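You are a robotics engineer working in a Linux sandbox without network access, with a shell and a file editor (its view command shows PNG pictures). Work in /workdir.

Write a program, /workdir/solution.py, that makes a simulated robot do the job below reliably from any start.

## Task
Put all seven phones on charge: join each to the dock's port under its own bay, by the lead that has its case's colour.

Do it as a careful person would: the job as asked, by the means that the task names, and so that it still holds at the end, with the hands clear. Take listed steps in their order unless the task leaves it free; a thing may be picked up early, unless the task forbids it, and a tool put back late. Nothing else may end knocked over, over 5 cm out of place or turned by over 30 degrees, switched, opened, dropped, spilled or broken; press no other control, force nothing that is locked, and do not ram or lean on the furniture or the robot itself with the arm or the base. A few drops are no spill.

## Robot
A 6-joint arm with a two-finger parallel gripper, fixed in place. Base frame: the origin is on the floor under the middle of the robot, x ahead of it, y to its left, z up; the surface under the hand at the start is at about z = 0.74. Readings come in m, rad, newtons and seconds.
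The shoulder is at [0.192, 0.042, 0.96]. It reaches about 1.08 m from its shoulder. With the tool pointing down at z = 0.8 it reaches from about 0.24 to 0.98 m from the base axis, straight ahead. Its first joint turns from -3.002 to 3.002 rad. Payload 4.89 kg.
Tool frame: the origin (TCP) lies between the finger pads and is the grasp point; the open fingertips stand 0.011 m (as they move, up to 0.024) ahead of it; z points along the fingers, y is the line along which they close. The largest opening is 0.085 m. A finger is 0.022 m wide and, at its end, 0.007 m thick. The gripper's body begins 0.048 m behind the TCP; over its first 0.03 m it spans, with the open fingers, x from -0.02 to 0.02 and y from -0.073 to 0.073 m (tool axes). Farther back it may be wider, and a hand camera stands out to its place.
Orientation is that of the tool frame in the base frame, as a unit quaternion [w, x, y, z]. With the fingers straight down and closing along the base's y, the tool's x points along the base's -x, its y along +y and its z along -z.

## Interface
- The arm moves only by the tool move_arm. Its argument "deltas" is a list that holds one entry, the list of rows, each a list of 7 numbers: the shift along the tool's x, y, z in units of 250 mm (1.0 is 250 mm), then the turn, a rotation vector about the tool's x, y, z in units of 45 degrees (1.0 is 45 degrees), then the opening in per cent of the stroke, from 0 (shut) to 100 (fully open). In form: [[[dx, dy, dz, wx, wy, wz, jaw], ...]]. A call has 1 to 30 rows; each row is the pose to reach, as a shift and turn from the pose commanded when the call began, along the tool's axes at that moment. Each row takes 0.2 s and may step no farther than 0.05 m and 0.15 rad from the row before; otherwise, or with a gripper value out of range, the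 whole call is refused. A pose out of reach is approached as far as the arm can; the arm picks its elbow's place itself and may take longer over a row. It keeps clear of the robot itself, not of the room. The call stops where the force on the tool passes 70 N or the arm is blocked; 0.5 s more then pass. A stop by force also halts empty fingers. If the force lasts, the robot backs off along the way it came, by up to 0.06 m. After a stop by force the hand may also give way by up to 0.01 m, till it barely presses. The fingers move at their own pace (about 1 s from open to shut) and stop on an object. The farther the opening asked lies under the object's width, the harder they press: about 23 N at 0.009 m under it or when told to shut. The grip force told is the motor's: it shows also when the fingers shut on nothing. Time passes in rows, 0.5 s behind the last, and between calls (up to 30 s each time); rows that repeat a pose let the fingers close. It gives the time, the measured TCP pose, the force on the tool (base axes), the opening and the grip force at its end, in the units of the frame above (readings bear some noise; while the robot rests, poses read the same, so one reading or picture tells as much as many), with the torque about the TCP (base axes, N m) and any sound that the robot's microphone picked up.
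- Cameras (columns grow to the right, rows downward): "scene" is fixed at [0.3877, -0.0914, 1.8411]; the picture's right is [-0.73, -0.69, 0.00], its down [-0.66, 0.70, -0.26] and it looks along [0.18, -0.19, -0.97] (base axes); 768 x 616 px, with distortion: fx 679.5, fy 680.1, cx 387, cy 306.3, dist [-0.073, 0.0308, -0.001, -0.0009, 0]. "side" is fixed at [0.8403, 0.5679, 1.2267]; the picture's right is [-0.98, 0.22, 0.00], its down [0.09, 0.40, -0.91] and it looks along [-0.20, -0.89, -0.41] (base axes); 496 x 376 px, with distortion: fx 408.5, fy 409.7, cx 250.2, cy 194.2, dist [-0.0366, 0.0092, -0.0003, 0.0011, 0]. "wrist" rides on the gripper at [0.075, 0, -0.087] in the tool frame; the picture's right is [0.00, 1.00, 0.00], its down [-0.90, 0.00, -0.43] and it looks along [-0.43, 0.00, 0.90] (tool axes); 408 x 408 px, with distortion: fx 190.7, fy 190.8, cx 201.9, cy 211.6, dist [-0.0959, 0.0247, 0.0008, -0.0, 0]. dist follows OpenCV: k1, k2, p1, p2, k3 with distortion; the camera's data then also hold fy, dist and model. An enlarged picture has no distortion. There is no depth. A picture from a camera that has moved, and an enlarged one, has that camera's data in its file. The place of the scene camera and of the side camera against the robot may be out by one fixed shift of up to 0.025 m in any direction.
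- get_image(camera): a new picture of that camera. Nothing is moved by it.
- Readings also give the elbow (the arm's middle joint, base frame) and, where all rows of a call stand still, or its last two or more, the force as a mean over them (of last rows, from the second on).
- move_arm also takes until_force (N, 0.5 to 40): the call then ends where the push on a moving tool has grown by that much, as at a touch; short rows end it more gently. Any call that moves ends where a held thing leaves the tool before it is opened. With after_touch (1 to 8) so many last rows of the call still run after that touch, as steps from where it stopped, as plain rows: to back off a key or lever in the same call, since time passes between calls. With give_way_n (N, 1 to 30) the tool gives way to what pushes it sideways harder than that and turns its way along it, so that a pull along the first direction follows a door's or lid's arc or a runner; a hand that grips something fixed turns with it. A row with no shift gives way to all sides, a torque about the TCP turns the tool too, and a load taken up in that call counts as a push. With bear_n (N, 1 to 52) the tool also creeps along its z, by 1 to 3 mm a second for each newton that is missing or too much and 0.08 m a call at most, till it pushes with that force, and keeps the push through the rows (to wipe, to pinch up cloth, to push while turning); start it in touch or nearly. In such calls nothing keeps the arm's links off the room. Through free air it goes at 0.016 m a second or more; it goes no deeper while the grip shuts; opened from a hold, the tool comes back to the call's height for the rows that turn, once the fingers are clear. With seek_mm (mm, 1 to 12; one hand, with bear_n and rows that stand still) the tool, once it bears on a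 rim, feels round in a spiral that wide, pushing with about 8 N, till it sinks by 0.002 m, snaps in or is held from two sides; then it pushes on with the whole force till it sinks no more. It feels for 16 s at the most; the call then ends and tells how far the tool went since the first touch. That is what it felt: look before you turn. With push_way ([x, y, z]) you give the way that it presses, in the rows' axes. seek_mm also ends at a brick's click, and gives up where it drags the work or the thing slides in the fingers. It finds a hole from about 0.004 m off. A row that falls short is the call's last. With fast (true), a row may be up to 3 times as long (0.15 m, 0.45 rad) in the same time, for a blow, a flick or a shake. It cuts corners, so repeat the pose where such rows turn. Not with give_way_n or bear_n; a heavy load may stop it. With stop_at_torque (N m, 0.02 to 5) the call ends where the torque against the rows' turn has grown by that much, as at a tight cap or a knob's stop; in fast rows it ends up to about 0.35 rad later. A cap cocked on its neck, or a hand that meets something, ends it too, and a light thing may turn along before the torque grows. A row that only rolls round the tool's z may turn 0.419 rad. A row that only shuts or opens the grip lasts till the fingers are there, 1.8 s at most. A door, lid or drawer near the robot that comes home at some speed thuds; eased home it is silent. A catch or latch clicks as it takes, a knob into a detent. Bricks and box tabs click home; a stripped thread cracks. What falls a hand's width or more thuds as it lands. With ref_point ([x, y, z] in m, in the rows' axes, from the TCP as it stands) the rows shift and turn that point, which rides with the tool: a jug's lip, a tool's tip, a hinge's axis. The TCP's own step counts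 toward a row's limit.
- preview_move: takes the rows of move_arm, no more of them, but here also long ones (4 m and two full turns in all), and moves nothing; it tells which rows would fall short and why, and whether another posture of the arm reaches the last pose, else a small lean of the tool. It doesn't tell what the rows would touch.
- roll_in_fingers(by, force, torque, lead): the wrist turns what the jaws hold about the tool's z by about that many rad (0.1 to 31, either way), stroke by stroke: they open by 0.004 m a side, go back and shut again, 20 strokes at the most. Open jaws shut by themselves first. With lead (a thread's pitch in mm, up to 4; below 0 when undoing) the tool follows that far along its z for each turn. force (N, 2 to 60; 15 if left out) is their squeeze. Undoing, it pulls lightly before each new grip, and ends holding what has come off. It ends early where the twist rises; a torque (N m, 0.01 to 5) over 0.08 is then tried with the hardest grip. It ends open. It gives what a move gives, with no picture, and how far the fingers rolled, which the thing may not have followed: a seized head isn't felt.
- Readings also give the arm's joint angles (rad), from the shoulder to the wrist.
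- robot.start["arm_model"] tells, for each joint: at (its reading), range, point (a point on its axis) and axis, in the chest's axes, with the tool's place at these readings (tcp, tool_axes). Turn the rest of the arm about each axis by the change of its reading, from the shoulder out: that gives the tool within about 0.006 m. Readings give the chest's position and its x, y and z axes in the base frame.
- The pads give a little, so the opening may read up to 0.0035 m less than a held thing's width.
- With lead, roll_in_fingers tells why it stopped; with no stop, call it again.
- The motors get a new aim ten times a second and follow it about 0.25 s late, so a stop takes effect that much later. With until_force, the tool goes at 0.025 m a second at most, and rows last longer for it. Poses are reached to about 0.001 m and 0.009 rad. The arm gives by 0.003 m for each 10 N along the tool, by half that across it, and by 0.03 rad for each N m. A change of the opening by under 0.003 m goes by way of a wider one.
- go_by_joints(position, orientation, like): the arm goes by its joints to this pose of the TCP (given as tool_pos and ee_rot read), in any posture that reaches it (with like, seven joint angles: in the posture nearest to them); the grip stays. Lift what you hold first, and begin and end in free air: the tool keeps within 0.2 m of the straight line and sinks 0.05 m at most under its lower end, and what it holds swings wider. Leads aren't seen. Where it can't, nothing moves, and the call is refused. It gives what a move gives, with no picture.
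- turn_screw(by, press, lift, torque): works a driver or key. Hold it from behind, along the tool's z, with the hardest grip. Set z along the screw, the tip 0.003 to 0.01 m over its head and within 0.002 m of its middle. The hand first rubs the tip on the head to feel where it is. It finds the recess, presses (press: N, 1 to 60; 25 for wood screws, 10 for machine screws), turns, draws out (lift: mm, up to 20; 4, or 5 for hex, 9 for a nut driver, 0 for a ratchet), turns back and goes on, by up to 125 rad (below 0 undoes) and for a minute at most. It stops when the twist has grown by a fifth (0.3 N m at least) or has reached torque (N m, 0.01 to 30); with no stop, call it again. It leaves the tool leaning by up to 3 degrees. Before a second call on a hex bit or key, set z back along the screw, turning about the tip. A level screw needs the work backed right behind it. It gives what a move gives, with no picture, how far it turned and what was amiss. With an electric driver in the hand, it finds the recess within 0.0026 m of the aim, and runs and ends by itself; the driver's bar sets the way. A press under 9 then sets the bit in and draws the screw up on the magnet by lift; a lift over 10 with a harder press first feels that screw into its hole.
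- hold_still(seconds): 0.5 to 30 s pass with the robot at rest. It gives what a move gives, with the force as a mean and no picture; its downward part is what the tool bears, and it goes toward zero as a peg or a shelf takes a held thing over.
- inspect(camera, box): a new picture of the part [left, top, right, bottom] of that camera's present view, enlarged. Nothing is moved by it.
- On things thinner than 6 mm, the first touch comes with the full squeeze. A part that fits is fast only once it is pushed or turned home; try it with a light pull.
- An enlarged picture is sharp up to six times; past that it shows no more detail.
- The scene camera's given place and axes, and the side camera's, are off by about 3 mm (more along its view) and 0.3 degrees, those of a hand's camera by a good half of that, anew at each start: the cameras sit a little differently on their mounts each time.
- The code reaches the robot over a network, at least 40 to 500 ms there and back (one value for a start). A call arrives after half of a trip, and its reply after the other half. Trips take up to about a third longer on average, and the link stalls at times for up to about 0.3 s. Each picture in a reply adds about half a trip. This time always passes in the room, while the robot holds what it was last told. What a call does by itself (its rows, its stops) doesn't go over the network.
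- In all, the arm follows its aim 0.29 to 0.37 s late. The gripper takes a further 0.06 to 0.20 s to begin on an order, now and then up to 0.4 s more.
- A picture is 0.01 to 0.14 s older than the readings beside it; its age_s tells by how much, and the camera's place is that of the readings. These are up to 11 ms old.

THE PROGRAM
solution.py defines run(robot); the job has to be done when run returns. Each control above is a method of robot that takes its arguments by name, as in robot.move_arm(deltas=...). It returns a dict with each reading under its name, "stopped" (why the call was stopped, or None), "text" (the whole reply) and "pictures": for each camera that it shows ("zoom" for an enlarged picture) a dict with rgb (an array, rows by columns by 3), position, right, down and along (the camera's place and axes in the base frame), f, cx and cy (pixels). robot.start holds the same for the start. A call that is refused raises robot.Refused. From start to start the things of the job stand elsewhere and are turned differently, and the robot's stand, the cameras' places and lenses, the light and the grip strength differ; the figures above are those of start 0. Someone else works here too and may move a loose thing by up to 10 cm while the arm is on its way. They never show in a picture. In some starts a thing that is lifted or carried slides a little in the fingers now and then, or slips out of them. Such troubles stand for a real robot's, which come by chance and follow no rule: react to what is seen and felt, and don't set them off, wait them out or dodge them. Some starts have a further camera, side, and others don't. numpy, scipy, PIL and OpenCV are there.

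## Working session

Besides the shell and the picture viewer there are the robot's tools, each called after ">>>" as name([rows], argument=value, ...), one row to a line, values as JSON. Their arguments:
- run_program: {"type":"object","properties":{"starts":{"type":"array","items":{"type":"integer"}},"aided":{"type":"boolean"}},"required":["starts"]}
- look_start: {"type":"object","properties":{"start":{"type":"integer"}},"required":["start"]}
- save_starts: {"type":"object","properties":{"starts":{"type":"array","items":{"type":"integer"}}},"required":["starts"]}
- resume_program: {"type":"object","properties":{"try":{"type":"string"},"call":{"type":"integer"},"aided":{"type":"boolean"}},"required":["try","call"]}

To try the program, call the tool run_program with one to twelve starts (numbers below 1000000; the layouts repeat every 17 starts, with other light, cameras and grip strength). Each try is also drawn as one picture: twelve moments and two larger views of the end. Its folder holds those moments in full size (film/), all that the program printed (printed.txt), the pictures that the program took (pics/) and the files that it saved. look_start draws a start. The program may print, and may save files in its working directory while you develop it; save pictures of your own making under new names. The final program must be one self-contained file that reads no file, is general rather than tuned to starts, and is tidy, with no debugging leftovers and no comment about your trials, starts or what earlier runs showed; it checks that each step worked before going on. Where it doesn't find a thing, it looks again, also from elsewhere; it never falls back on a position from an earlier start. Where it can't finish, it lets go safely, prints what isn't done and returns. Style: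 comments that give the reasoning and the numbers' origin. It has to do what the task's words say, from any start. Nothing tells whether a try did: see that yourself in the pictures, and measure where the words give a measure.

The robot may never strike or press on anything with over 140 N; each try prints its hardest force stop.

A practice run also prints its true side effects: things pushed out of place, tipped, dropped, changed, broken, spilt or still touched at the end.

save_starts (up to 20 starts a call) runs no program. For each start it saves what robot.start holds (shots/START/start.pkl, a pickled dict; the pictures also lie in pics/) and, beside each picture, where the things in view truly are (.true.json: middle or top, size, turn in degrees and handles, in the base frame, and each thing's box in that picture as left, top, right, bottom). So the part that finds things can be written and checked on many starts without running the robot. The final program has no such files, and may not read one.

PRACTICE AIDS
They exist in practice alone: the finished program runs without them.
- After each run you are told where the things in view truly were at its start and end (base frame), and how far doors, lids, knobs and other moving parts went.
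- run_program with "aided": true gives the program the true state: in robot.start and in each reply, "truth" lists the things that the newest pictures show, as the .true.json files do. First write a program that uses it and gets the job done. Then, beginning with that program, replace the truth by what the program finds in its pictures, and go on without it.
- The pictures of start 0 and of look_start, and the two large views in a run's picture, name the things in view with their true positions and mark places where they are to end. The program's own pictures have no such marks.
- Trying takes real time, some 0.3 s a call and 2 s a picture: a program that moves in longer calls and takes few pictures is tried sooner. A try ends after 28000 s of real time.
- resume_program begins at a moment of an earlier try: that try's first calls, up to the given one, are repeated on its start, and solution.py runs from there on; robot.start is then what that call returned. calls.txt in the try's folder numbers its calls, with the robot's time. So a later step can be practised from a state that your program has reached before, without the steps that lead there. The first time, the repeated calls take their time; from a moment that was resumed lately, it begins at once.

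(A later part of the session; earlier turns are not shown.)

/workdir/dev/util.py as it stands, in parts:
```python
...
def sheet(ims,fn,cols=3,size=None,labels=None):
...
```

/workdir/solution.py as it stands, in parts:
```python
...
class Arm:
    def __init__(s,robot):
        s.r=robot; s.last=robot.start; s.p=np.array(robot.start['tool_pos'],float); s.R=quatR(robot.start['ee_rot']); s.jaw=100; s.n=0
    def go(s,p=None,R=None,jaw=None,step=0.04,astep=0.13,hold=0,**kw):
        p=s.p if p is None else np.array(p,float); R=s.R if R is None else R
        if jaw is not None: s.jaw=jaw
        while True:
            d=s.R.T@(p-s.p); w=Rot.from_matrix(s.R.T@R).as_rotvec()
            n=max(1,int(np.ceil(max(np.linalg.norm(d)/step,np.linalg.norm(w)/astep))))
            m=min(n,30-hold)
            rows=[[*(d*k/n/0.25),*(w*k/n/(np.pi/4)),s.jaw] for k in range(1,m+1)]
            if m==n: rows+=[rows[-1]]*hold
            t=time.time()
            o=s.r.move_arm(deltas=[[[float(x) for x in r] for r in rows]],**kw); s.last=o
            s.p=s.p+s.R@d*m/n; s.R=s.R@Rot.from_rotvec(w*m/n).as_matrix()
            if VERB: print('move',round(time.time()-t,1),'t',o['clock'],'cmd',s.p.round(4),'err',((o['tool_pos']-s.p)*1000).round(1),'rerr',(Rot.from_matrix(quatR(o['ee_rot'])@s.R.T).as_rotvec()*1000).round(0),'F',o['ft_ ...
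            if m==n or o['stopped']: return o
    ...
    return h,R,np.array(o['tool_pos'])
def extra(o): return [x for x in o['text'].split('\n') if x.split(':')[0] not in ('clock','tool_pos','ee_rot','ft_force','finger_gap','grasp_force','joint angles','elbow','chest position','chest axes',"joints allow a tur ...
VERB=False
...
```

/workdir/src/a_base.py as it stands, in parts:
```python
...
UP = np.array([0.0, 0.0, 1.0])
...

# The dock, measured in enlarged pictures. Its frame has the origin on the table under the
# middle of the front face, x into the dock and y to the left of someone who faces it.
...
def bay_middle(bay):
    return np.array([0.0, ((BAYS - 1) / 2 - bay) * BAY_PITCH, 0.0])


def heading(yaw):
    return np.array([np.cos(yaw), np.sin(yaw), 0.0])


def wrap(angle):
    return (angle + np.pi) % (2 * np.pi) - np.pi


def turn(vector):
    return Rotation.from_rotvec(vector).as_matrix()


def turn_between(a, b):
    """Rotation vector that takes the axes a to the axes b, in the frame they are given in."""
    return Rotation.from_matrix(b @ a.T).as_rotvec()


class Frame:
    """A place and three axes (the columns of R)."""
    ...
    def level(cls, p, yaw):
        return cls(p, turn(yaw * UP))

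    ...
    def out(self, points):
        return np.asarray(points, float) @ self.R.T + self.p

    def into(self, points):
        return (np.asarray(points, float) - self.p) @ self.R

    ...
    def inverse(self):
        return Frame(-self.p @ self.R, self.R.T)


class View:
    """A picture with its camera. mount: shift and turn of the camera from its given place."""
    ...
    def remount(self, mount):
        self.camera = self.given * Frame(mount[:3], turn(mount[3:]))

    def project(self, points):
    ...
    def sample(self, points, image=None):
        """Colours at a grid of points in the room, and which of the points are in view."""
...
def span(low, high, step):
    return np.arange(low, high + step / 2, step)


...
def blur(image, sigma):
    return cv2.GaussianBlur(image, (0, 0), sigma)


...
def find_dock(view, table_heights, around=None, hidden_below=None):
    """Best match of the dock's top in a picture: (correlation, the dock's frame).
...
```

```bash
cd /workdir; cat > src/b_arm.py <<'EOF'


# ---------------------------------------------------------------- the arm

FINGER_TIP = 0.024      # the nearly shut fingers end this far ahead of the TCP
PAD_HALF = 0.011
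FULL_OPENING = 0.085
ROW_TIME = 0.2
CLEAR_ROWS = 235        # the gripper hides the wrist picture below this row


def hand_axes(yaw, tilt):
    """Fingers down with their front edge toward yaw; tilt leans the hand back from there."""
    z = -UP * np.cos(tilt) + heading(yaw) * np.sin(tilt)
    x = -heading(yaw) * np.cos(tilt) - UP * np.sin(tilt)
    return np.column_stack([x, np.cross(z, x), z])


def yaw_and_tilt(R):
    yaw = np.arctan2(-R[0, 1], R[1, 1])
    return yaw, np.arctan2(R[:, 2] @ heading(yaw), -R[2, 2])


class Arm:
    """Moves to poses in the base frame, which move_arm wants as steps from its last aim."""

    def __init__(self, robot):
        self.robot, self.reply = robot, robot.start
        self.aim = self.pose
        self.doubt = 0.0005 ** 2        # variance of our idea of the aim
        self.opening = FULL_OPENING
        self.heard = ""
        self.mount = np.zeros(6)
        self.lens = View(robot.start["pictures"]["wrist"])
        self.camera_on_hand = self.pose.inverse() * self.lens.given
        self.model = {k: np.array(v, float) for k, v in robot.start["arm_model"].items()}
        self.chest = Frame(robot.start["chest position"], np.array(robot.start["chest axes"]).T)

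    @property
    def pose(self):
        w, x, y, z = self.reply["ee_rot"]
        return Frame(self.reply["tool_pos"], Rotation.from_quat([x, y, z, w]).as_matrix())

    @property
    def force(self):
        return np.array(self.reply.get("mean force", self.reply["ft_force"]), float)

    @property
    def gap(self):
        return self.reply["finger_gap"]

    def _forward(self, angles):
        m, frame = self.model, self.chest
        for point, axis, change in zip(m["point"], m["axis"], angles - m["at"]):
            R = turn(axis * change)
            frame = frame * Frame(point - R @ point, R)
        return frame * Frame(m["tcp"], m["tool_axes"].T)

    def reaches(self, pose):
        """Whether the present posture gets there with some room left in every joint."""
        low, high = self.model["range"].T.copy()
        free = high > low
        low, high = low[free] + 0.06, high[free] - 0.06
        low[2] += 0.25      # a nearly straight elbow places the hand badly
        angles = np.array(self.reply["joint angles"], float)
        guess = angles[free]
        guess[0] += wrap(np.arctan2(pose.p[1], pose.p[0]) - np.arctan2(self.aim.p[1], self.aim.p[0]))
        guess[-1] = wrap(guess[0] - yaw_and_tilt(pose.R)[0])

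        def miss(q):
            angles[free] = q
            got = self._forward(angles)
            return np.r_[got.p - pose.p, 0.3 * turn_between(got.R, pose.R)]

        fit = least_squares(miss, np.clip(guess, low + 0.01, high - 0.01), bounds=(low, high),
                            xtol=1e-4, ftol=1e-4, max_nfev=25)
        return np.linalg.norm(fit.fun) < 0.001

    @staticmethod
    def _wrist_yaw(pose):
        """The hand's yaw, unwrapped so that no turn leads through the last joint's stop."""
        outward = np.arctan2(pose.p[1], pose.p[0]) - 0.25
        return outward + wrap(yaw_and_tilt(pose.R)[0] - outward)

    def _path(self, start, goal, speed):
        yaws = self._wrist_yaw(start), self._wrist_yaw(goal)
        tilts = yaw_and_tilt(start.R)[1], yaw_and_tilt(goal.R)[1]
        # a row may turn 0.15 rad
        count = int(np.ceil(max(np.linalg.norm(goal.p - start.p) / (speed * ROW_TIME), 1e-3,
                                np.hypot(yaws[1] - yaws[0], tilts[1] - tilts[0]) / 0.135)))
        path = [Frame(start.p + s * (goal.p - start.p),
                      hand_axes(np.interp(s, (0, 1), yaws), np.interp(s, (0, 1), tilts)))
                for s in np.arange(1, count) / count]
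        return path + [goal]

    def move(self, *legs, opening=None, rest=0, **options):
        """Run along legs of (pose, speed in m/s). Returns why it was stopped, or None."""
        if opening is not None:
            self.opening = opening
        path = []
        for goal, speed in legs:
            path += self._path(path[-1] if path else self.aim, goal, speed)
        path += [path[-1] if path else self.aim] * (rest if path else max(rest, 1))
        self.heard = ""
        while path:
            # 30 rows to a call, and under half a turn, where a rotation vector would flip
            count = 1
            while count < min(30, len(path)) and np.linalg.norm(turn_between(self.aim.R, path[count].R)) < 2.8:
                count += 1
            part, path = path[:count], path[count:]
            stopped = self._send(part, options)
            if stopped:
                return stopped
        return None

    def _send(self, path, options):
        start = self.aim
        rows = [[*(start.into(f.p) / 0.25), *(start.R.T @ turn_between(start.R, f.R) / (np.pi / 4)),
                 100 * self.opening / FULL_OPENING] for f in path]
        self.reply = self.robot.move_arm(deltas=[np.round(rows, 6).tolist()], **options)
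        self.heard += str(self.reply.get("heard", ""))
        stopped, pose = self.reply["stopped"], self.pose
        points = np.array([start.p] + [f.p for f in path])
        steps = np.linalg.norm(np.diff(points, axis=0), axis=1)
        if stopped and "row's line" in stopped:
            # the aim stays on the path, as far along as the hand got
            shares = np.linspace(0, 1, 41)[:, None, None]
            line = points[:-1] + shares * np.diff(points, axis=0)
            k, row = np.unravel_index(np.linalg.norm(line - pose.p, axis=-1).argmin(), line.shape[:2])
            self.aim = Frame(line[k, row], min(path, key=lambda f: np.linalg.norm(turn_between(f.R, pose.R))).R)
            self.doubt += 0.0005 ** 2
        elif stopped or "bear_n" in options or np.linalg.norm(pose.p - path[-1].p) > 0.015:
            self.aim, self.doubt = pose, 0.001 ** 2
        else:
            self.aim = path[-1]
            self.doubt += (0.001 * steps.sum()) ** 2
            if np.linalg.norm(self.force) < 2 and steps.sum() > 0.003:
                # The free hand scatters round the true aim: 0.4 mm after slow rows, 1.3 mm after
                # quick ones. Averaging these misses keeps our idea of the aim from drifting.
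                scatter = 0.0004 if steps[steps > 0][-1] < 0.0025 else 0.0013
                gain = self.doubt / (self.doubt + scatter ** 2)
                self.doubt *= 1 - gain
                self.aim = Frame(self.aim.p + gain * (pose.p - self.aim.p),
                                 turn(0.05 * turn_between(self.aim.R, pose.R)) @ self.aim.R)
        return stopped

    def shifted(self, by):
        return Frame(self.aim.p + by, self.aim.R)

    def look(self, points=None):
        """A wrist picture, enlarged to just take in these points if there are any."""
        if points is None:
            return View(self.robot.get_image(camera="wrist")["pictures"]["wrist"], self.mount)
        self.lens.camera = self.pose * self.camera_on_hand
        uv = self.lens.project(points).reshape(-1, 2)
        size = self.lens.rgb.shape[1]
        half = np.clip(np.ptp(uv, axis=0).max() / 2, size / 12, size / 2)       # sharp up to six times
        middle = np.clip((uv.min(0) + uv.max(0)) / 2, half, size - half)
        box = [int(round(v)) for v in np.r_[middle - half, middle + half]]
        return View(self.robot.inspect(camera="wrist", box=box)["pictures"]["zoom"], self.mount)

    def viewpoint(self, place, yaw, tilt):
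        """The pose that puts the camera at this place, or as near to it as the arm reaches."""
        R = hand_axes(yaw, tilt)
        pose = Frame(place - R @ self.camera_on_hand.p, R)
        outward = heading(np.arctan2(place[1], place[0]))
        way = outward if np.hypot(*pose.p[:2]) < 0.6 else -outward
        for back in span(0, 0.3, 0.015):
            if self.reaches(Frame(pose.p + back * way, R)):
                return Frame(pose.p + back * way, R)
        return None
EOF
cat > src/z_collect.py <<'EOF'


def run(robot):
    import time,pickle
    t0=time.time()
    arm=Arm(robot)
    sc,dock=find_dock(View(robot.start['pictures']['scene']),[.74,.725,.755]); dock.p[2]=.74
    print(sc,dock.p,np.degrees(dock.yaw))
    for k in range(2):
        arm.move((arm.viewpoint(dock.out([-0.10,0,0.38]),dock.yaw,0),0.22))
        v=arm.look()
        sc,dock=find_dock(v,[.74],around=dock if k else None,hidden_below=CLEAR_ROWS+10)
        print(sc,dock.p,np.degrees(dock.yaw),arm.pose.p-arm.aim.p)
    pickle.dump((dock.p,dock.yaw),open('dock.pkl','wb'))
    for y in (0.28,0,-0.28):
        p=arm.viewpoint(dock.out([-0.12,y*0.85,0.36]),dock.yaw,0)
        arm.move((p,0.22),opening=0.03)
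        print('tile',dock.into((p*arm.camera_on_hand).p).round(3),(arm.pose.p-arm.aim.p).round(4),arm.reply['joint angles'])
        arm.look(dock.out([[-0.29,y-.16,0],[-0.29,y+.16,0],[0.03,y-.16,0],[0.03,y+.16,0]]))
    arm.move(opening=0.085,rest=4)
    for y,yaw,tilt in [(-0.235,0.5,0.55),(-0.15,-0.5,0.15),(-0.015,0.0,0.8),(0.12,0.55,0.15),(0.205,-0.5,0.55)]:
        c=dock.out([0,y,0.04]); R=hand_axes(dock.yaw+yaw,tilt)
        sight=hand_axes(dock.yaw+yaw,tilt+0.42)[:,2]
        p=arm.viewpoint(c-0.22*sight,dock.yaw+yaw,tilt)
        arm.move((p,0.2))
        print('port',dock.into(p.p).round(3),(arm.pose.p-arm.aim.p).round(4),arm.reply['joint angles'])
        arm.look(dock.out([[0,y+a,b] for a in (-.085,.085) for b in (0.01,0.07)]))
    o=robot.preview_move(deltas=[[[-1.5,0,0,0,0,0,100]]]); print(o)
    arm.move((arm.viewpoint(dock.out([-0.10,0,0.38]),dock.yaw,0),0.22))
    print('real',time.time()-t0,time.strftime('%H:%M:%S'))
EOF
cat src/a_base.py src/b_arm.py src/z_collect.py > solution.py
```

```text
(no output)
```

>>> run_program(starts=[8,11,6,9])

```text
start 8: the program ran to its end; ended at 40 s after 23 calls; force stops 0; side effects: none; picture: runs/009_start8/film.png
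truly, at the start (base frame, m): green charging lead middle [0.685, -0.202, 0.742]; green wide plug middle [0.757, -0.275, 0.744], turned -123.0 degrees; green small plug middle [0.781, -0.239, 0.743], turned -123.0 degrees; orange charging lead middle [0.927, -0.097, 0.742]; orange wide plug middle [1.015, -0.152, 0.744], turned -110.0 degrees; orange small plug middle [1.03, -0.111, 0.743], turned -110.0 degrees; purple charging lead middle [0.749, -0.093, 0.742]; purple wide plug middle [0.802, -0.182, 0.744], turned -137.0 degrees; purple small plug middle [0.834, -0.152, 0.743], turned -137.0 degrees; white charging lead middle [0.517, -0.29, 0.742]; white wide plug middle [0.588, -0.364, 0.744], turned -124.0 degrees; white small plug middle [0.613, -0.328, 0.743], turned -124.0 degrees; red charging lead middle [0.617, -0.293, 0.742]; red wide plug middle [0.68, -0.377, 0.744], turned -125.0 degrees; red small plug middle [0.706, -0.341, 0.743], turned -125.0 degrees; blue charging lead middle [0.392, -0.499, 0.742]
truly, at the end (base frame, m): green charging lead middle [0.685, -0.202, 0.742]; green wide plug middle [0.757, -0.275, 0.744], turned -123.0 degrees; green small plug middle [0.781, -0.239, 0.743], turned -123.0 degrees; orange charging lead middle [0.927, -0.097, 0.742]; orange wide plug middle [1.015, -0.152, 0.744], turned -110.0 degrees; orange small plug middle [1.03, -0.111, 0.743], turned -110.0 degrees; purple charging lead middle [0.749, -0.093, 0.742]; purple wide plug middle [0.802, -0.182, 0.744], turned -137.0 degrees; purple small plug middle [0.834, -0.152, 0.743], turned -137.0 degrees; white charging lead middle [0.517, -0.29, 0.742]; white wide plug middle [0.588, -0.364, 0.744], turned -124.0 degrees; white small plug middle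 [0.613, -0.328, 0.743], turned -124.0 degrees; red charging lead middle [0.617, -0.293, 0.742]; red wide plug middle [0.68, -0.377, 0.744], turned -125.0 degrees; red small plug middle [0.706, -0.341, 0.743], turned -125.0 degrees; blue charging lead middle [0.392, -0.499, 0.742]
0.8965563178062439 [ 0.73178242 -0.39247326  0.74      ] -45.0
0.7316970229148865 [ 0.73643513 -0.38177052  0.74      ] -45.0 [ 6.90738916e-05  1.17846427e-03 -6.53610096e-04]
0.7036567330360413 [ 0.73784934 -0.38177052  0.74      ] -45.00000000000001 [-3.95721657e-04 -5.09999934e-05 -7.60736145e-04]
tile [-0.12   0.238  0.36 ] [-0.0014 -0.0004  0.0001] [-0.382, 0.894, 0.0, 0.606, 1.496, 1.569, 0.405]
tile [-0.12 -0.    0.36] [0.0019 0.0001 0.0003] [-0.679, 0.592, 0.0, 1.126, 1.716, 1.571, 0.108]
tile [-0.12  -0.238  0.36 ] [ 0.0005 -0.0008  0.0015] [-1.018, 0.513, 0.0, 1.246, 1.758, 1.569, -0.23]
port [-0.063 -0.27   0.129] [-0.0005 -0.0003  0.0001] [-1.223, 0.522, 0.0, 1.874, 2.751, 1.138, -0.86]
port [-0.028 -0.135  0.15 ] [-0.0006 -0.0009 -0.0009] [-0.848, 0.611, 0.0, 1.478, 2.224, 1.635, 0.428]
port [-0.091 -0.015  0.108] [-0.0008  0.0006 -0.0004] [-0.665, 0.658, 0.0, 2.026, 3.482, 1.656, 0.084]
port [-0.027  0.103  0.15 ] [ 0.0005 -0.0009  0.0005] [-0.564, 0.731, 0.0, 1.262, 2.136, 1.524, -0.321]
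port [-0.063  0.239  0.129] [-0.0002  0.0003  0.0003] [-0.236, 0.852, 0.0, 1.237, 2.386, 2.046, 0.979]
{'stopped': None, 'text': 'would fall short: row 1 (row 1: joint 3 at its end (1 is at the shoulder); short by 0.072 m and 0.0 rad; no clear posture reaches the last pose from here)', 'would fall short': 'row 1 (row 1: joint 3 at its end (1 is at the shoulder); short by 0.072 m and 0.0 rad; no clear posture reaches the last pose from here)', 'pictures': {}}
real 47.83821415901184 18:36:13

start 11: the program ran to its end; ended at 43 s after 23 calls; force stops 0; side effects: none; picture: runs/009_start11/film.png
truly, at the start (base frame, m): green charging lead middle [0.591, -0.196, 0.742]; green wide plug middle [0.647, -0.279, 0.744], turned -127.0 degrees; green small plug middle [0.684, -0.248, 0.743], turned -133.0 degrees; orange charging lead middle [0.674, -0.077, 0.742]; orange wide plug middle [0.768, -0.12, 0.744], turned -105.0 degrees; orange small plug middle [0.777, -0.077, 0.743], turned -103.0 degrees; purple charging lead middle [0.595, -0.088, 0.743]; purple wide plug middle [0.672, -0.158, 0.744], turned -123.0 degrees; purple small plug middle [0.685, -0.13, 0.744], turned -128.0 degrees; white charging lead middle [0.439, -0.318, 0.743]; white wide plug middle [0.506, -0.395, 0.744], turned -127.0 degrees; white small plug middle [0.534, -0.361, 0.743], turned -127.0 degrees; red charging lead middle [0.52, -0.175, 0.743]; red wide plug middle [0.55, -0.275, 0.744], turned -154.0 degrees; red small plug middle [0.586, -0.253, 0.744], turned -150.0 degrees; blue charging lead middle [0.251, -0.401, 0.742]
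truly, at the end (base frame, m): green charging lead middle [0.591, -0.196, 0.742]; green wide plug middle [0.647, -0.279, 0.744], turned -127.0 degrees; green small plug middle [0.684, -0.248, 0.743], turned -133.0 degrees; orange charging lead middle [0.674, -0.077, 0.742]; orange wide plug middle [0.768, -0.12, 0.744], turned -105.0 degrees; orange small plug middle [0.777, -0.077, 0.743], turned -103.0 degrees; purple charging lead middle [0.595, -0.088, 0.743]; purple wide plug middle [0.672, -0.158, 0.744], turned -123.0 degrees; purple small plug middle [0.685, -0.13, 0.744], turned -128.0 degrees; white charging lead middle [0.439, -0.318, 0.743]; white wide plug middle [0.506, -0.395, 0.744], turned -127.0 degrees; white small plug middle [0.534, -0.361, 0.743], turned -127.0 degrees; red charging lead middle [0.52, -0.175, 0.743]; red wide plug middle [0.55, -0.275, 0.744], turned -154.0 degrees; red small plug middle [0.586, -0.253, 0.744], turned -150.0 degrees; blue charging lead middle [0.251, -0.401, 0.742]
0.8953707814216614 [ 0.63474201 -0.34324766  0.74      ] -45.0
0.6728943586349487 [ 0.63059896 -0.34900238  0.74      ] -45.0 [-0.00265374  0.00041269 -0.00048417]
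0.6767660975456238 [ 0.62777053 -0.34900238  0.74      ] -44.5 [-0.00104398  0.00122887 -0.00025145]
tile [-0.12   0.238  0.36 ] [0.0035 0.0003 0.0007] [-0.393, 0.553, 0.0, 1.187, 1.74, 1.571, 0.386]
tile [-0.12 -0.    0.36] [ 0.0008 -0.0003 -0.0008] [-0.754, 0.319, 0.0, 1.538, 1.855, 1.566, 0.024]
tile [-0.12  -0.238  0.36 ] [-0.001   0.0001 -0.0003] [-1.147, 0.288, 0.0, 1.576, 1.862, 1.566, -0.368]
port [-0.063 -0.269  0.129] [ 0.0001 -0.0013  0.0002] [-1.405, 0.365, 0.0, 2.107, 2.731, 1.082, -1.065]
port [-0.027 -0.135  0.15 ] [-0.0004 -0.0003  0.0009] [-0.951, 0.398, 0.0, 1.819, 2.358, 1.625, 0.326]
port [-0.091 -0.015  0.109] [-0.0014 -0.0006  0.002 ] [-0.78, 0.531, 0.0, 2.356, 3.691, 1.571, 0.0]
port [-0.027  0.104  0.15 ] [ 0.0015 -0.0007  0.0002] [-0.611, 0.49, 0.0, 1.672, 2.302, 1.517, -0.382]
port [-0.063  0.239  0.129] [-0.0005 -0.0002 -0.    ] [-0.225, 0.628, 0.0, 1.663, 2.59, 2.046, 0.981]
{'stopped': None, 'text': 'every row is in reach', 'every row is in reach': '', 'pictures': {}}
real 46.95227408409119 18:36:12

start 6: the program ran to its end; ended at 45 s after 23 calls; force stops 0; side effects: none; picture: runs/009_start6/film.png
truly, at the start (base frame, m): green charging lead middle [0.652, -0.14, 0.742]; green wide plug middle [0.68, -0.242, 0.744], turned -153.0 degrees; green small plug middle [0.716, -0.216, 0.743], turned -154.0 degrees; orange charging lead middle [0.731, -0.001, 0.742]; orange wide plug middle [0.809, -0.069, 0.744], turned -119.0 degrees; orange small plug middle [0.83, -0.03, 0.743], turned -119.0 degrees; purple charging lead middle [0.667, -0.06, 0.742]; purple wide plug middle [0.715, -0.147, 0.744], turned -138.0 degrees; purple small plug middle [0.746, -0.129, 0.743], turned -138.0 degrees; white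 charging lead middle [0.501, -0.212, 0.743]; white wide plug middle [0.543, -0.307, 0.745], turned -145.0 degrees; white small plug middle [0.578, -0.28, 0.743], turned -143.0 degrees; red charging lead middle [0.541, -0.301, 0.743]; red wide plug middle [0.615, -0.374, 0.744], turned -124.0 degrees; red small plug middle [0.637, -0.336, 0.743], turned -125.0 degrees; blue charging lead middle [0.299, -0.459, 0.742]
truly, at the end (base frame, m): green charging lead middle [0.652, -0.14, 0.742]; green wide plug middle [0.68, -0.242, 0.744], turned -153.0 degrees; green small plug middle [0.716, -0.216, 0.743], turned -154.0 degrees; orange charging lead middle [0.731, -0.001, 0.742]; orange wide plug middle [0.809, -0.069, 0.744], turned -119.0 degrees; orange small plug middle [0.83, -0.03, 0.743], turned -119.0 degrees; purple charging lead middle [0.667, -0.06, 0.742]; purple wide plug middle [0.715, -0.147, 0.744], turned -138.0 degrees; purple small plug middle [0.746, -0.129, 0.743], turned -138.0 degrees; white charging lead middle [0.501, -0.212, 0.743]; white wide plug middle [0.543, -0.307, 0.745], turned -145.0 degrees; white small plug middle [0.578, -0.28, 0.743], turned -143.0 degrees; red charging lead middle [0.541, -0.301, 0.743]; red wide plug middle [0.615, -0.374, 0.744], turned -124.0 degrees; red small plug middle [0.637, -0.336, 0.743], turned -125.0 degrees; blue charging lead middle [0.299, -0.459, 0.742]
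0.8891595602035522 [ 0.71543799 -0.34742277  0.74      ] -45.0
0.734691321849823 [ 0.6984893  -0.34783627  0.74      ] -45.49999999999999 [-2.16133234e-04 -8.57990753e-05 -1.01592053e-03]
0.7079704403877258 [ 0.69566099 -0.34781158  0.74      ] -45.0 [0.00072953 0.00014118 0.00026006]
tile [-0.12   0.238  0.36 ] [-0.0011  0.0002  0.0021] [-0.361, 0.726, 0.0, 0.899, 1.625, 1.569, 0.426]
tile [-0.12 -0.    0.36] [-0.0011 -0.0004 -0.0001] [-0.682, 0.454, 0.0, 1.344, 1.796, 1.569, 0.105]
tile [-0.12  -0.238  0.36 ] [-0.0022  0.0005 -0.    ] [-1.051, 0.379, 0.0, 1.452, 1.829, 1.567, -0.264]
port [-0.062 -0.269  0.129] [-0.0005 -0.0012 -0.0015] [-1.276, 0.433, 0.0, 2.025, 2.784, 1.119, -0.916]
port [-0.027 -0.135  0.15 ] [ 0.0013 -0.0003 -0.0003] [-0.86, 0.503, 0.0, 1.656, 2.295, 1.632, 0.421]
port [-0.091 -0.015  0.109] [ 0.0005 -0.0006  0.0013] [-0.661, 0.595, 0.0, 2.171, 3.562, 1.66, 0.087]
port [-0.026  0.104  0.15 ] [ 0.0012  0.0001 -0.0018] [-0.552, 0.623, 0.0, 1.459, 2.225, 1.527, -0.312]
port [-0.062  0.239  0.129] [ 0.0019  0.0016 -0.0005] [-0.201, 0.764, 0.0, 1.4, 2.442, 2.054, 1.016]
{'stopped': None, 'text': 'every row is in reach', 'every row is in reach': '', 'pictures': {}}
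real 50.40612316131592 18:36:16

start 9: the program ran to its end; ended at 38 s after 23 calls; force stops 0; side effects: none; picture: runs/009_start9/film.png
truly, at the start (base frame, m): green charging lead middle [0.336, -0.389, 0.742]; green wide plug middle [0.41, -0.46, 0.744], turned -121.0 degrees; green small plug middle [0.433, -0.422, 0.743], turned -121.0 degrees; orange charging lead middle [0.696, -0.267, 0.742]; orange wide plug middle [0.717, -0.369, 0.744], turned -156.0 degrees; orange small plug middle [0.757, -0.351, 0.743], turned -156.0 degrees; purple charging lead middle [0.475, -0.369, 0.742]; purple wide plug middle [0.54, -0.449, 0.744], turned -128.0 degrees; purple small plug middle [0.567, -0.414, 0.743], turned -128.0 degrees; white charging lead middle [0.285, -0.491, 0.743]; white wide plug middle [0.305, -0.593, 0.744], turned -156.0 degrees; white small plug middle [0.344, -0.574, 0.743], turned -157.0 degrees; red charging lead middle [0.282, -0.46, 0.744]; red wide plug middle [0.362, -0.526, 0.744], turned -116.0 degrees; red small plug middle [0.382, -0.487, 0.743], turned -121.0 degrees; blue charging lead middle [0.09, -0.781, 0.742]
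truly, at the end (base frame, m): green charging lead middle [0.336, -0.389, 0.742]; green wide plug middle [0.41, -0.46, 0.744], turned -121.0 degrees; green small plug middle [0.433, -0.422, 0.743], turned -121.0 degrees; orange charging lead middle [0.696, -0.267, 0.742]; orange wide plug middle [0.717, -0.369, 0.744], turned -156.0 degrees; orange small plug middle [0.757, -0.351, 0.743], turned -156.0 degrees; purple charging lead middle [0.475, -0.369, 0.742]; purple wide plug middle [0.54, -0.449, 0.744], turned -128.0 degrees; purple small plug middle [0.567, -0.414, 0.743], turned -128.0 degrees; white charging lead middle [0.285, -0.491, 0.743]; white wide plug middle [0.305, -0.593, 0.744], turned -156.0 degrees; white small plug middle [0.344, -0.574, 0.743], turned -157.0 degrees; red charging lead middle [0.282, -0.46, 0.744]; red wide plug middle [0.362, -0.526, 0.744], turned -116.0 degrees; red small plug middle [0.382, -0.487, 0.743], turned -121.0 degrees; blue charging lead middle [0.09, -0.781, 0.742]
0.8997710943222046 [ 0.44768503 -0.60870387  0.74      ] -45.0
0.7476102709770203 [ 0.45375368 -0.59395594  0.74      ] -45.0 [-0.00044302  0.00044082  0.        ]
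0.7278821468353271 [ 0.453065   -0.59185321  0.74      ] -45.50000000000001 [-0.00076816 -0.00049009  0.00140785]
tile [-0.12   0.238  0.36 ] [-0.0004 -0.0009  0.0006] [-0.843, 0.403, 0.0, 1.415, 1.82, 1.571, -0.051]
tile [-0.12  0.    0.36] [0.0002 0.0011 0.0004] [-1.199, 0.414, 0.0, 1.4, 1.817, 1.569, -0.405]
tile [-0.12  -0.238  0.36 ] [0.0002 0.0021 0.0009] [-1.492, 0.625, 0.0, 1.072, 1.696, 1.567, -0.7]
port [-0.062 -0.27   0.129] [0.0007 0.0006 0.0019] [-1.71, 0.674, 0.0, 1.506, 2.278, 1.03, -1.386]
port [-0.028 -0.136  0.15 ] [0.0007 0.0014 0.0001] [-1.365, 0.588, 0.0, 1.517, 2.255, 1.564, -0.072]
port [-0.091 -0.016  0.108] [-0.0004  0.0002 -0.0001] [-1.424, 0.559, 0.0, 2.231, 3.484, 1.136, -0.468]
port [-0.026  0.103  0.15 ] [-0.0008 -0.0008 -0.0013] [-1.084, 0.496, 0.0, 1.66, 2.255, 1.463, -0.831]
port [-0.063  0.239  0.129] [ 0.0001 -0.0011  0.0001] [-0.737, 0.49, 0.0, 1.977, 2.946, 1.852, 0.49]
{'stopped': None, 'text': 'every row is in reach', 'every row is in reach': '', 'pictures': {}}
real 47.34839868545532 18:36:12
```

```bash
cd /workdir; cat >> dev/util.py <<'EOF'
def pics(run,kinds=('wrist','zoom')):
    out=[]
    for f in sorted(glob.glob(f'/workdir/runs/{run}/pics/*.png'),key=lambda f:int(os.path.basename(f).split('_')[0])):
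        if os.path.basename(f)[:-4].split('_')[1] in kinds:
            p=json.load(open(f[:-4]+'.json')); p['rgb']=cv2.imread(f)[:,:,::-1].copy(); p['name']=os.path.basename(f)[:-4]; out.append(p)
    return out
EOF
python3 -c "
import sys; sys.path.insert(0,'dev')
from util import *
ims=[];L=[]
for s in (11,6):
    P=pics(f'009_start{s}'); ims+=[p['rgb'] for p in P[2:]]+[P[0]['rgb']]; L+=[p['name']+' '+str(p['f']) for p in P[2:]]+['']
sheet(ims,'s',5,labels=L)
"
```

```text
(no output)
```

View /workdir/v/s.png

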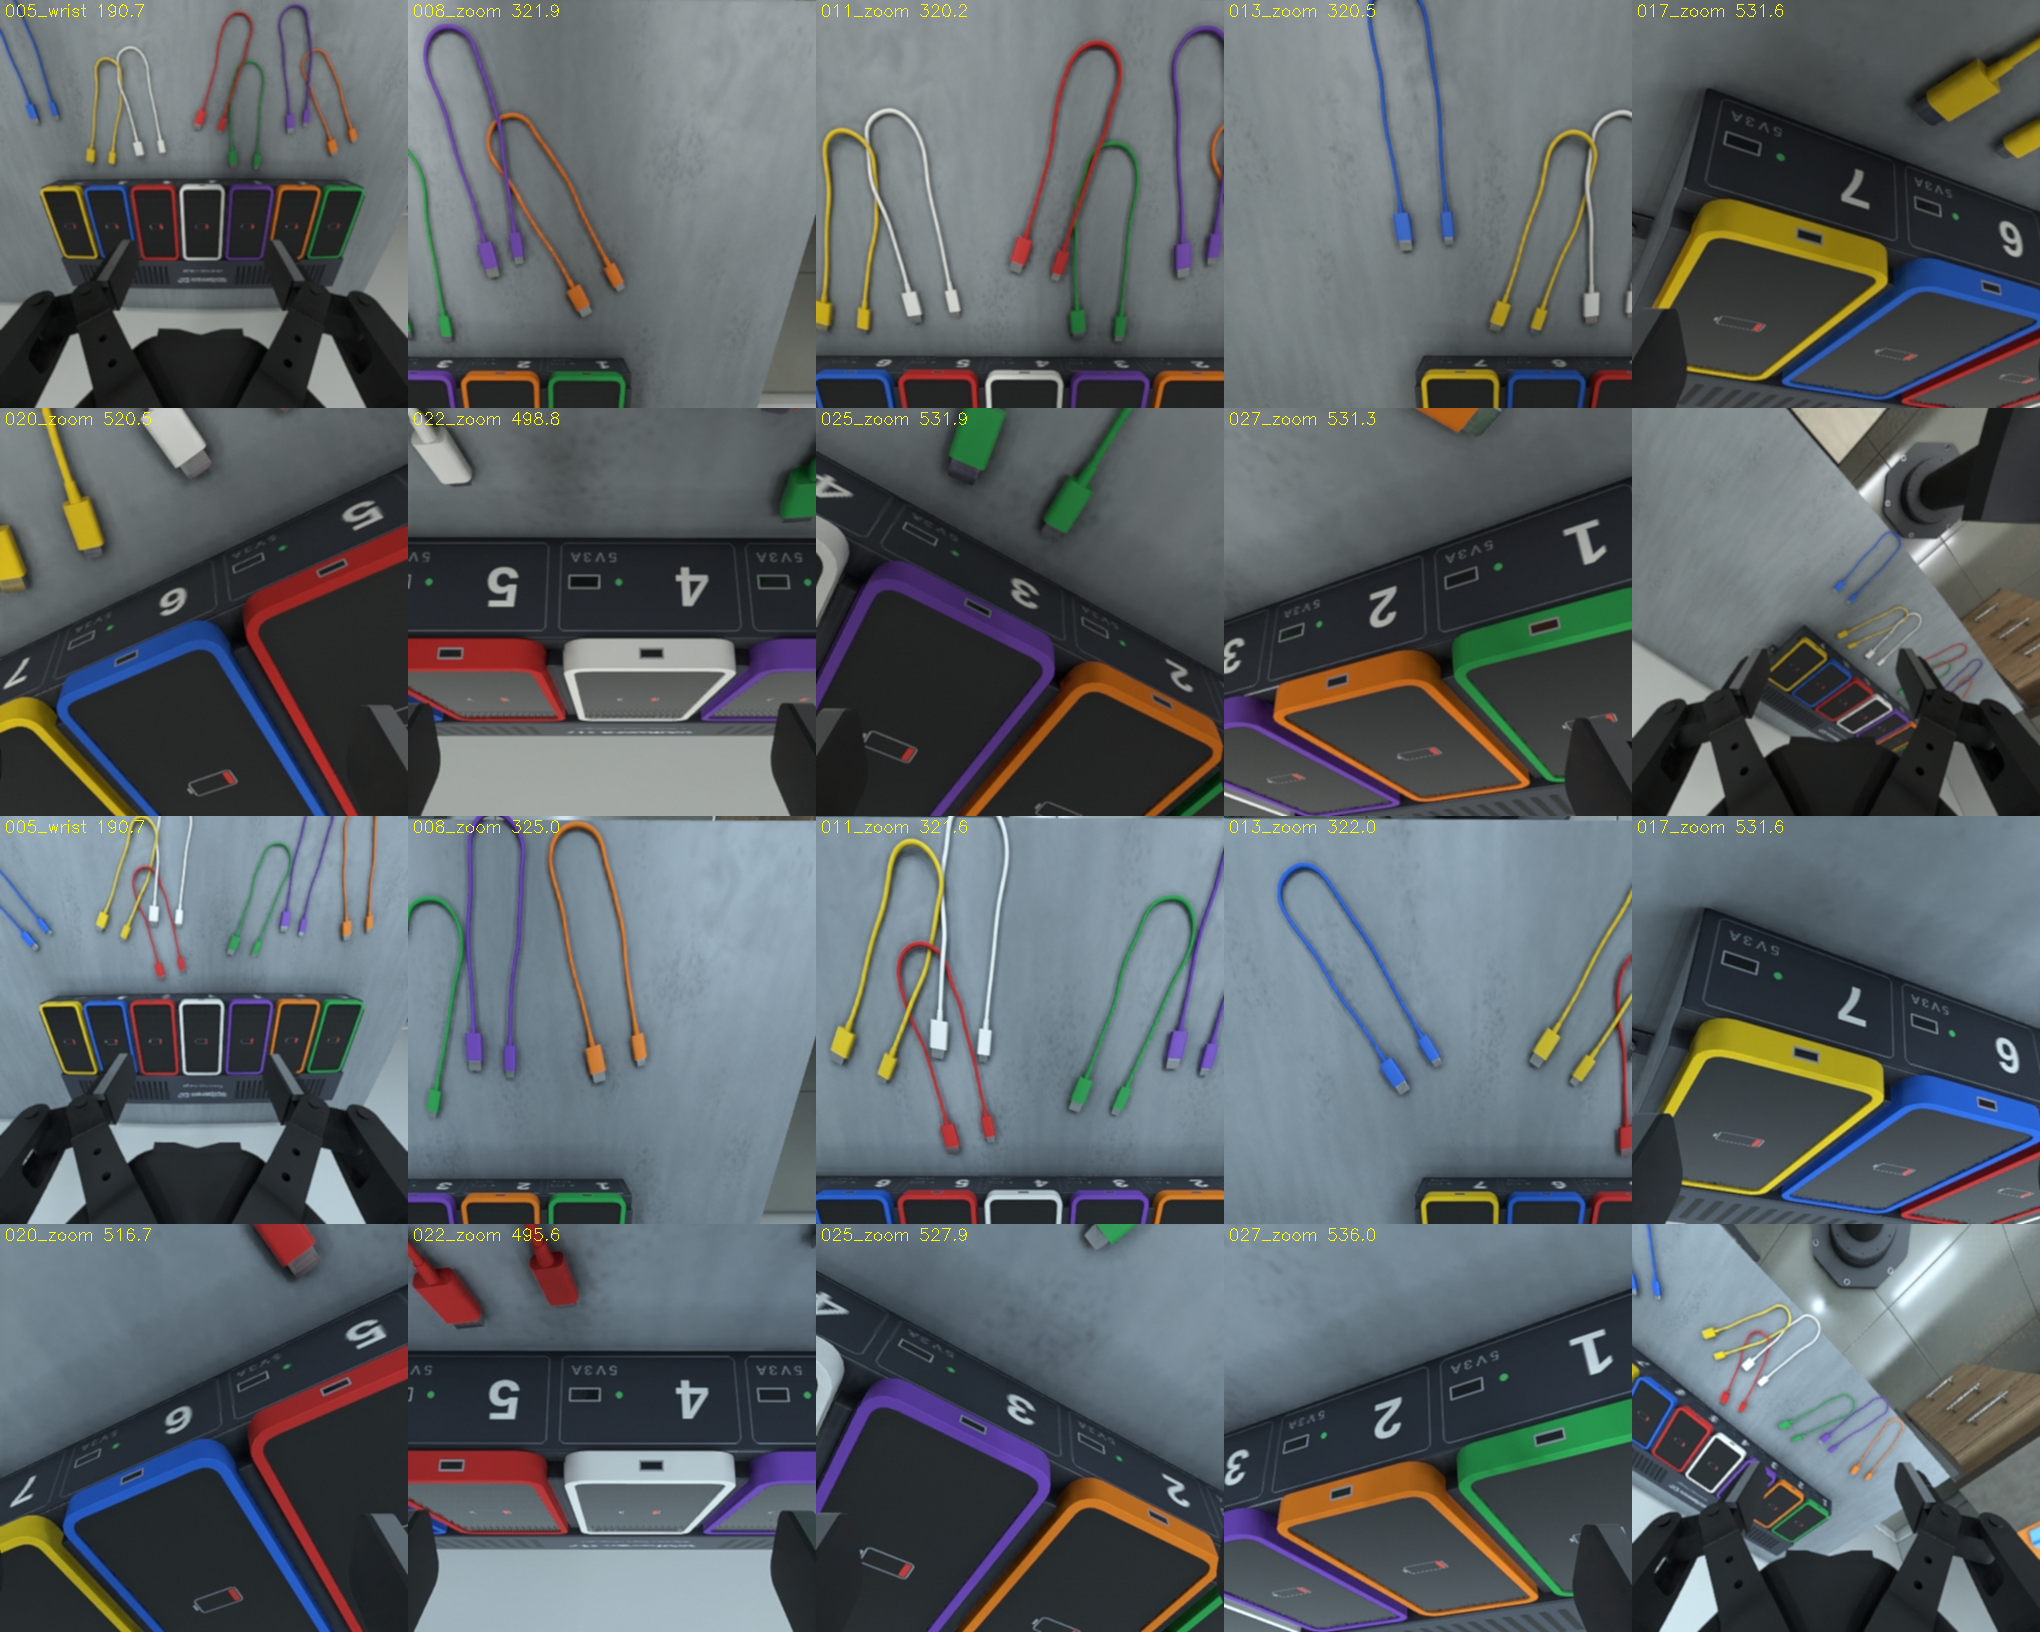

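```bash
cd /workdir; cat > src/c_dock.py <<'EOF'


# ---------------------------------------------------------------- ports and sockets

def find_opening(view, dock, middle, outer, inner, shades, reach):
    """Where a framed opening in the dock's front shows: (correlation, pixel), or None.

    outer and inner are the frame's half sizes; shades are of the wall, the frame and the hole.
    """
    step, margin = 0.00015, 0.0017
    count = np.round((np.array(outer) + margin) / step).astype(int)
    y, z = np.meshgrid(*[np.arange(-n, n + 1) * step for n in count], indexing="ij")

    def box(half):
        return np.clip((half[0] - abs(y)) / step + 0.5, 0, 1) * np.clip((half[1] - abs(z)) / step + 0.5, 0, 1)

    wall, rim, hole = shades
    pattern = blur((wall + (rim - wall) * box(outer) + (hole - rim) * box(inner)).astype(np.float32), 2.5)
    extra = int(reach / step)
    y, z = np.meshgrid(*[np.arange(-n - extra, n + extra + 1) * step for n in count], indexing="ij")
    front, seen = view.sample(dock.out(middle + np.stack([0 * y, y, z], -1)), view.rgb.max(-1))
    match = cv2.matchTemplate(front, pattern, cv2.TM_CCOEFF_NORMED)
    i, j = np.unravel_index(match.argmax(), match.shape)
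    whole = seen[i:i + pattern.shape[0], j:j + pattern.shape[1]].all()
    if not whole or min(i, j) == 0 or max(i, j) == 2 * extra or match[i, j] < 0.6:
        return None

    def peak(a, b, c):
        return 0.5 * (a - c) / min(a - 2 * b + c, -1e-9)

    offset = np.array([0, i - extra + peak(*match[i - 1:i + 2, j]), j - extra + peak(*match[i, j - 1:j + 2])])
    return match[i, j], view.project(dock.out(middle + step * offset))


PORT_LOOK = dict(outer=(0.0075, 0.0035), inner=(0.0068, 0.0028), shades=(0.15, 1.0, 0.0))
SOCKET_LOOK = dict(outer=(0.0056, 0.0027), inner=(0.0048, 0.0019), shades=(1.0, 0.7, 0.0))


def fit_dock(views, dock):
    """Dock, sockets and the camera's mounting error that best explain these close views.

    The views look from different sides, so a camera that sits off its given place (by some 2 mm
    and 0.2 degrees) would see the same port in different places. Returns None if too little shows.
    """
    guess, mount = dock, np.zeros(6)
    sockets = np.array([bay_middle(b) + SOCKET_AT for b in range(BAYS)])
    nominal = sockets.copy()

    def unpack(x):
        return (Frame.level(guess.p + x[:3], guess.yaw + x[3]), x[4:10],
                nominal + x[10:13] + x[13:].reshape(BAYS, 3))

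    # what is known beforehand: dock roughly; mount; the phones together; each phone in its bay
    spread = np.r_[[0.02] * 3, 0.05, [0.002] * 3, [0.004] * 3, [0.002] * 3, [0.001, 0.001, 0.0002] * BAYS]
    x = np.zeros(len(spread))
    for reach in (0.011, 0.003):
        sightings = []
        for view in views:
            view.remount(mount)
            for bay in range(BAYS):
                for is_port, place, look in ((True, bay_middle(bay) + PORT_AT, PORT_LOOK),
                                             (False, sockets[bay], SOCKET_LOOK)):
                    uv = view.project(dock.out(place))
                    if (uv > 0).all() and (uv < view.rgb.shape[0]).all():
                        found = find_opening(view, dock, place, reach=reach, **look)
                        if found:
                            sightings.append((view, bay, is_port, found[1]))
        if len(sightings) < 12:
            return None

        def misses(x):
            dock, mount, sockets = unpack(x)
            for view in views:
                view.remount(mount)
            return np.array([view.project(dock.out(bay_middle(bay) + PORT_AT if is_port else sockets[bay])) - uv
                             for view, bay, is_port, uv in sightings])

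        for loss in ("soft_l1", "cauchy"):
            x = least_squares(lambda x: np.r_[misses(x).ravel() / 0.4, x / spread], x,
                              x_scale=spread, loss=loss, f_scale=2.0).x
        dock, mount, sockets = unpack(x)
    good = np.linalg.norm(misses(x), axis=1) < 1.5
    DEBUG.update(misses=misses(x), sight=[(views.index(v), b, p) for v, b, p, _ in sightings])
    # Both end bays must show: otherwise the fit could be a whole bay off.
    seen = {bay for (_, bay, is_port, _), ok in zip(sightings, good) if ok and not is_port}
    if good.sum() < 12 or not {0, BAYS - 1} <= seen:
        return None
    return dock, mount, sockets


DEBUG = {}
EOF
cat > dev/t_fit.py <<'EOF'
import sys,time; sys.path[:0]=['/workdir/dev']
from util import *
for f in 'a_base b_arm c_dock'.split(): exec(open(f'/workdir/src/{f}.py').read())
np.set_printoptions(precision=2,suppress=True,linewidth=200)
for s in (8,11,6,9):
    P=pics(f'009_start{s}'); p,y=pickle.load(open(f'/workdir/runs/009_start{s}/dock.pkl','rb'))
    t=time.time(); r=fit_dock([View(q) for q in P[-5:]],Frame.level(p,y))
    print(s,time.time()-t,len(DEBUG['misses']),'rms',DEBUG['misses'].std(0),np.abs(DEBUG['misses']).max())
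    d,m,so=r; print(d.p*1000,np.degrees(d.yaw),'mount',m*1000); print((so-[bay_middle(b) for b in range(7)]).T*1000)
EOF
python3 dev/t_fit.py
```

```text
8 2.1963050365448 20 rms [0.13 0.17] 0.42521470002330375
[ 737.85 -382.81  739.95] -44.93869748497481 mount [ 0.73 -0.42 -1.58 -0.88 -1.59 -0.88]
[[-2.17 -2.05 -2.07 -1.8  -2.04 -2.1  -1.98]
 [ 0.11  0.12  0.01  0.02 -0.08  0.01  0.01]
 [59.99 59.88 60.   60.04 60.02 60.08 60.  ]]
11 2.5797622203826904 20 rms [0.09 0.03] 0.20557337157987376
[ 630.96 -348.69  739.14] -45.03334027031555 mount [ 0.39 -0.83 -4.01  0.02  0.71  1.35]
[[-1.78 -1.96 -1.99 -1.96 -1.93 -1.99 -1.86]
 [ 0.07 -0.03  0.03  0.05  0.01 -0.04  0.  ]
 [59.99 60.   59.98 59.98 59.96 59.98 59.98]]
6 2.477810859680176 20 rms [0.24 0.14] 0.692376600943021
[ 701.88 -347.93  738.9 ] -44.98791273600919 mount [ 1.82  0.4  -2.75 -0.15  3.24 -2.86]
[[-2.21 -2.04 -1.97 -1.9  -2.02 -1.97 -2.13]
 [-0.    0.1  -0.07 -0.22 -0.    0.15  0.07]
 [60.02 60.02 60.03 60.05 60.08 59.99 60.03]]
9 2.5884833335876465 20 rms [0.22 0.06] 0.4245094208247622
[ 454.78 -595.42  739.55] -44.96064683852129 mount [-0.29 -0.27 -1.85 -0.77 -0.12 -3.39]
[[-2.15 -2.05 -2.04 -2.03 -2.02 -2.09 -2.08]
 [-0.19 -0.09 -0.06 -0.05  0.08  0.17  0.16]
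 [60.01 59.98 60.01 60.01 60.03 60.01 60.01]]
```

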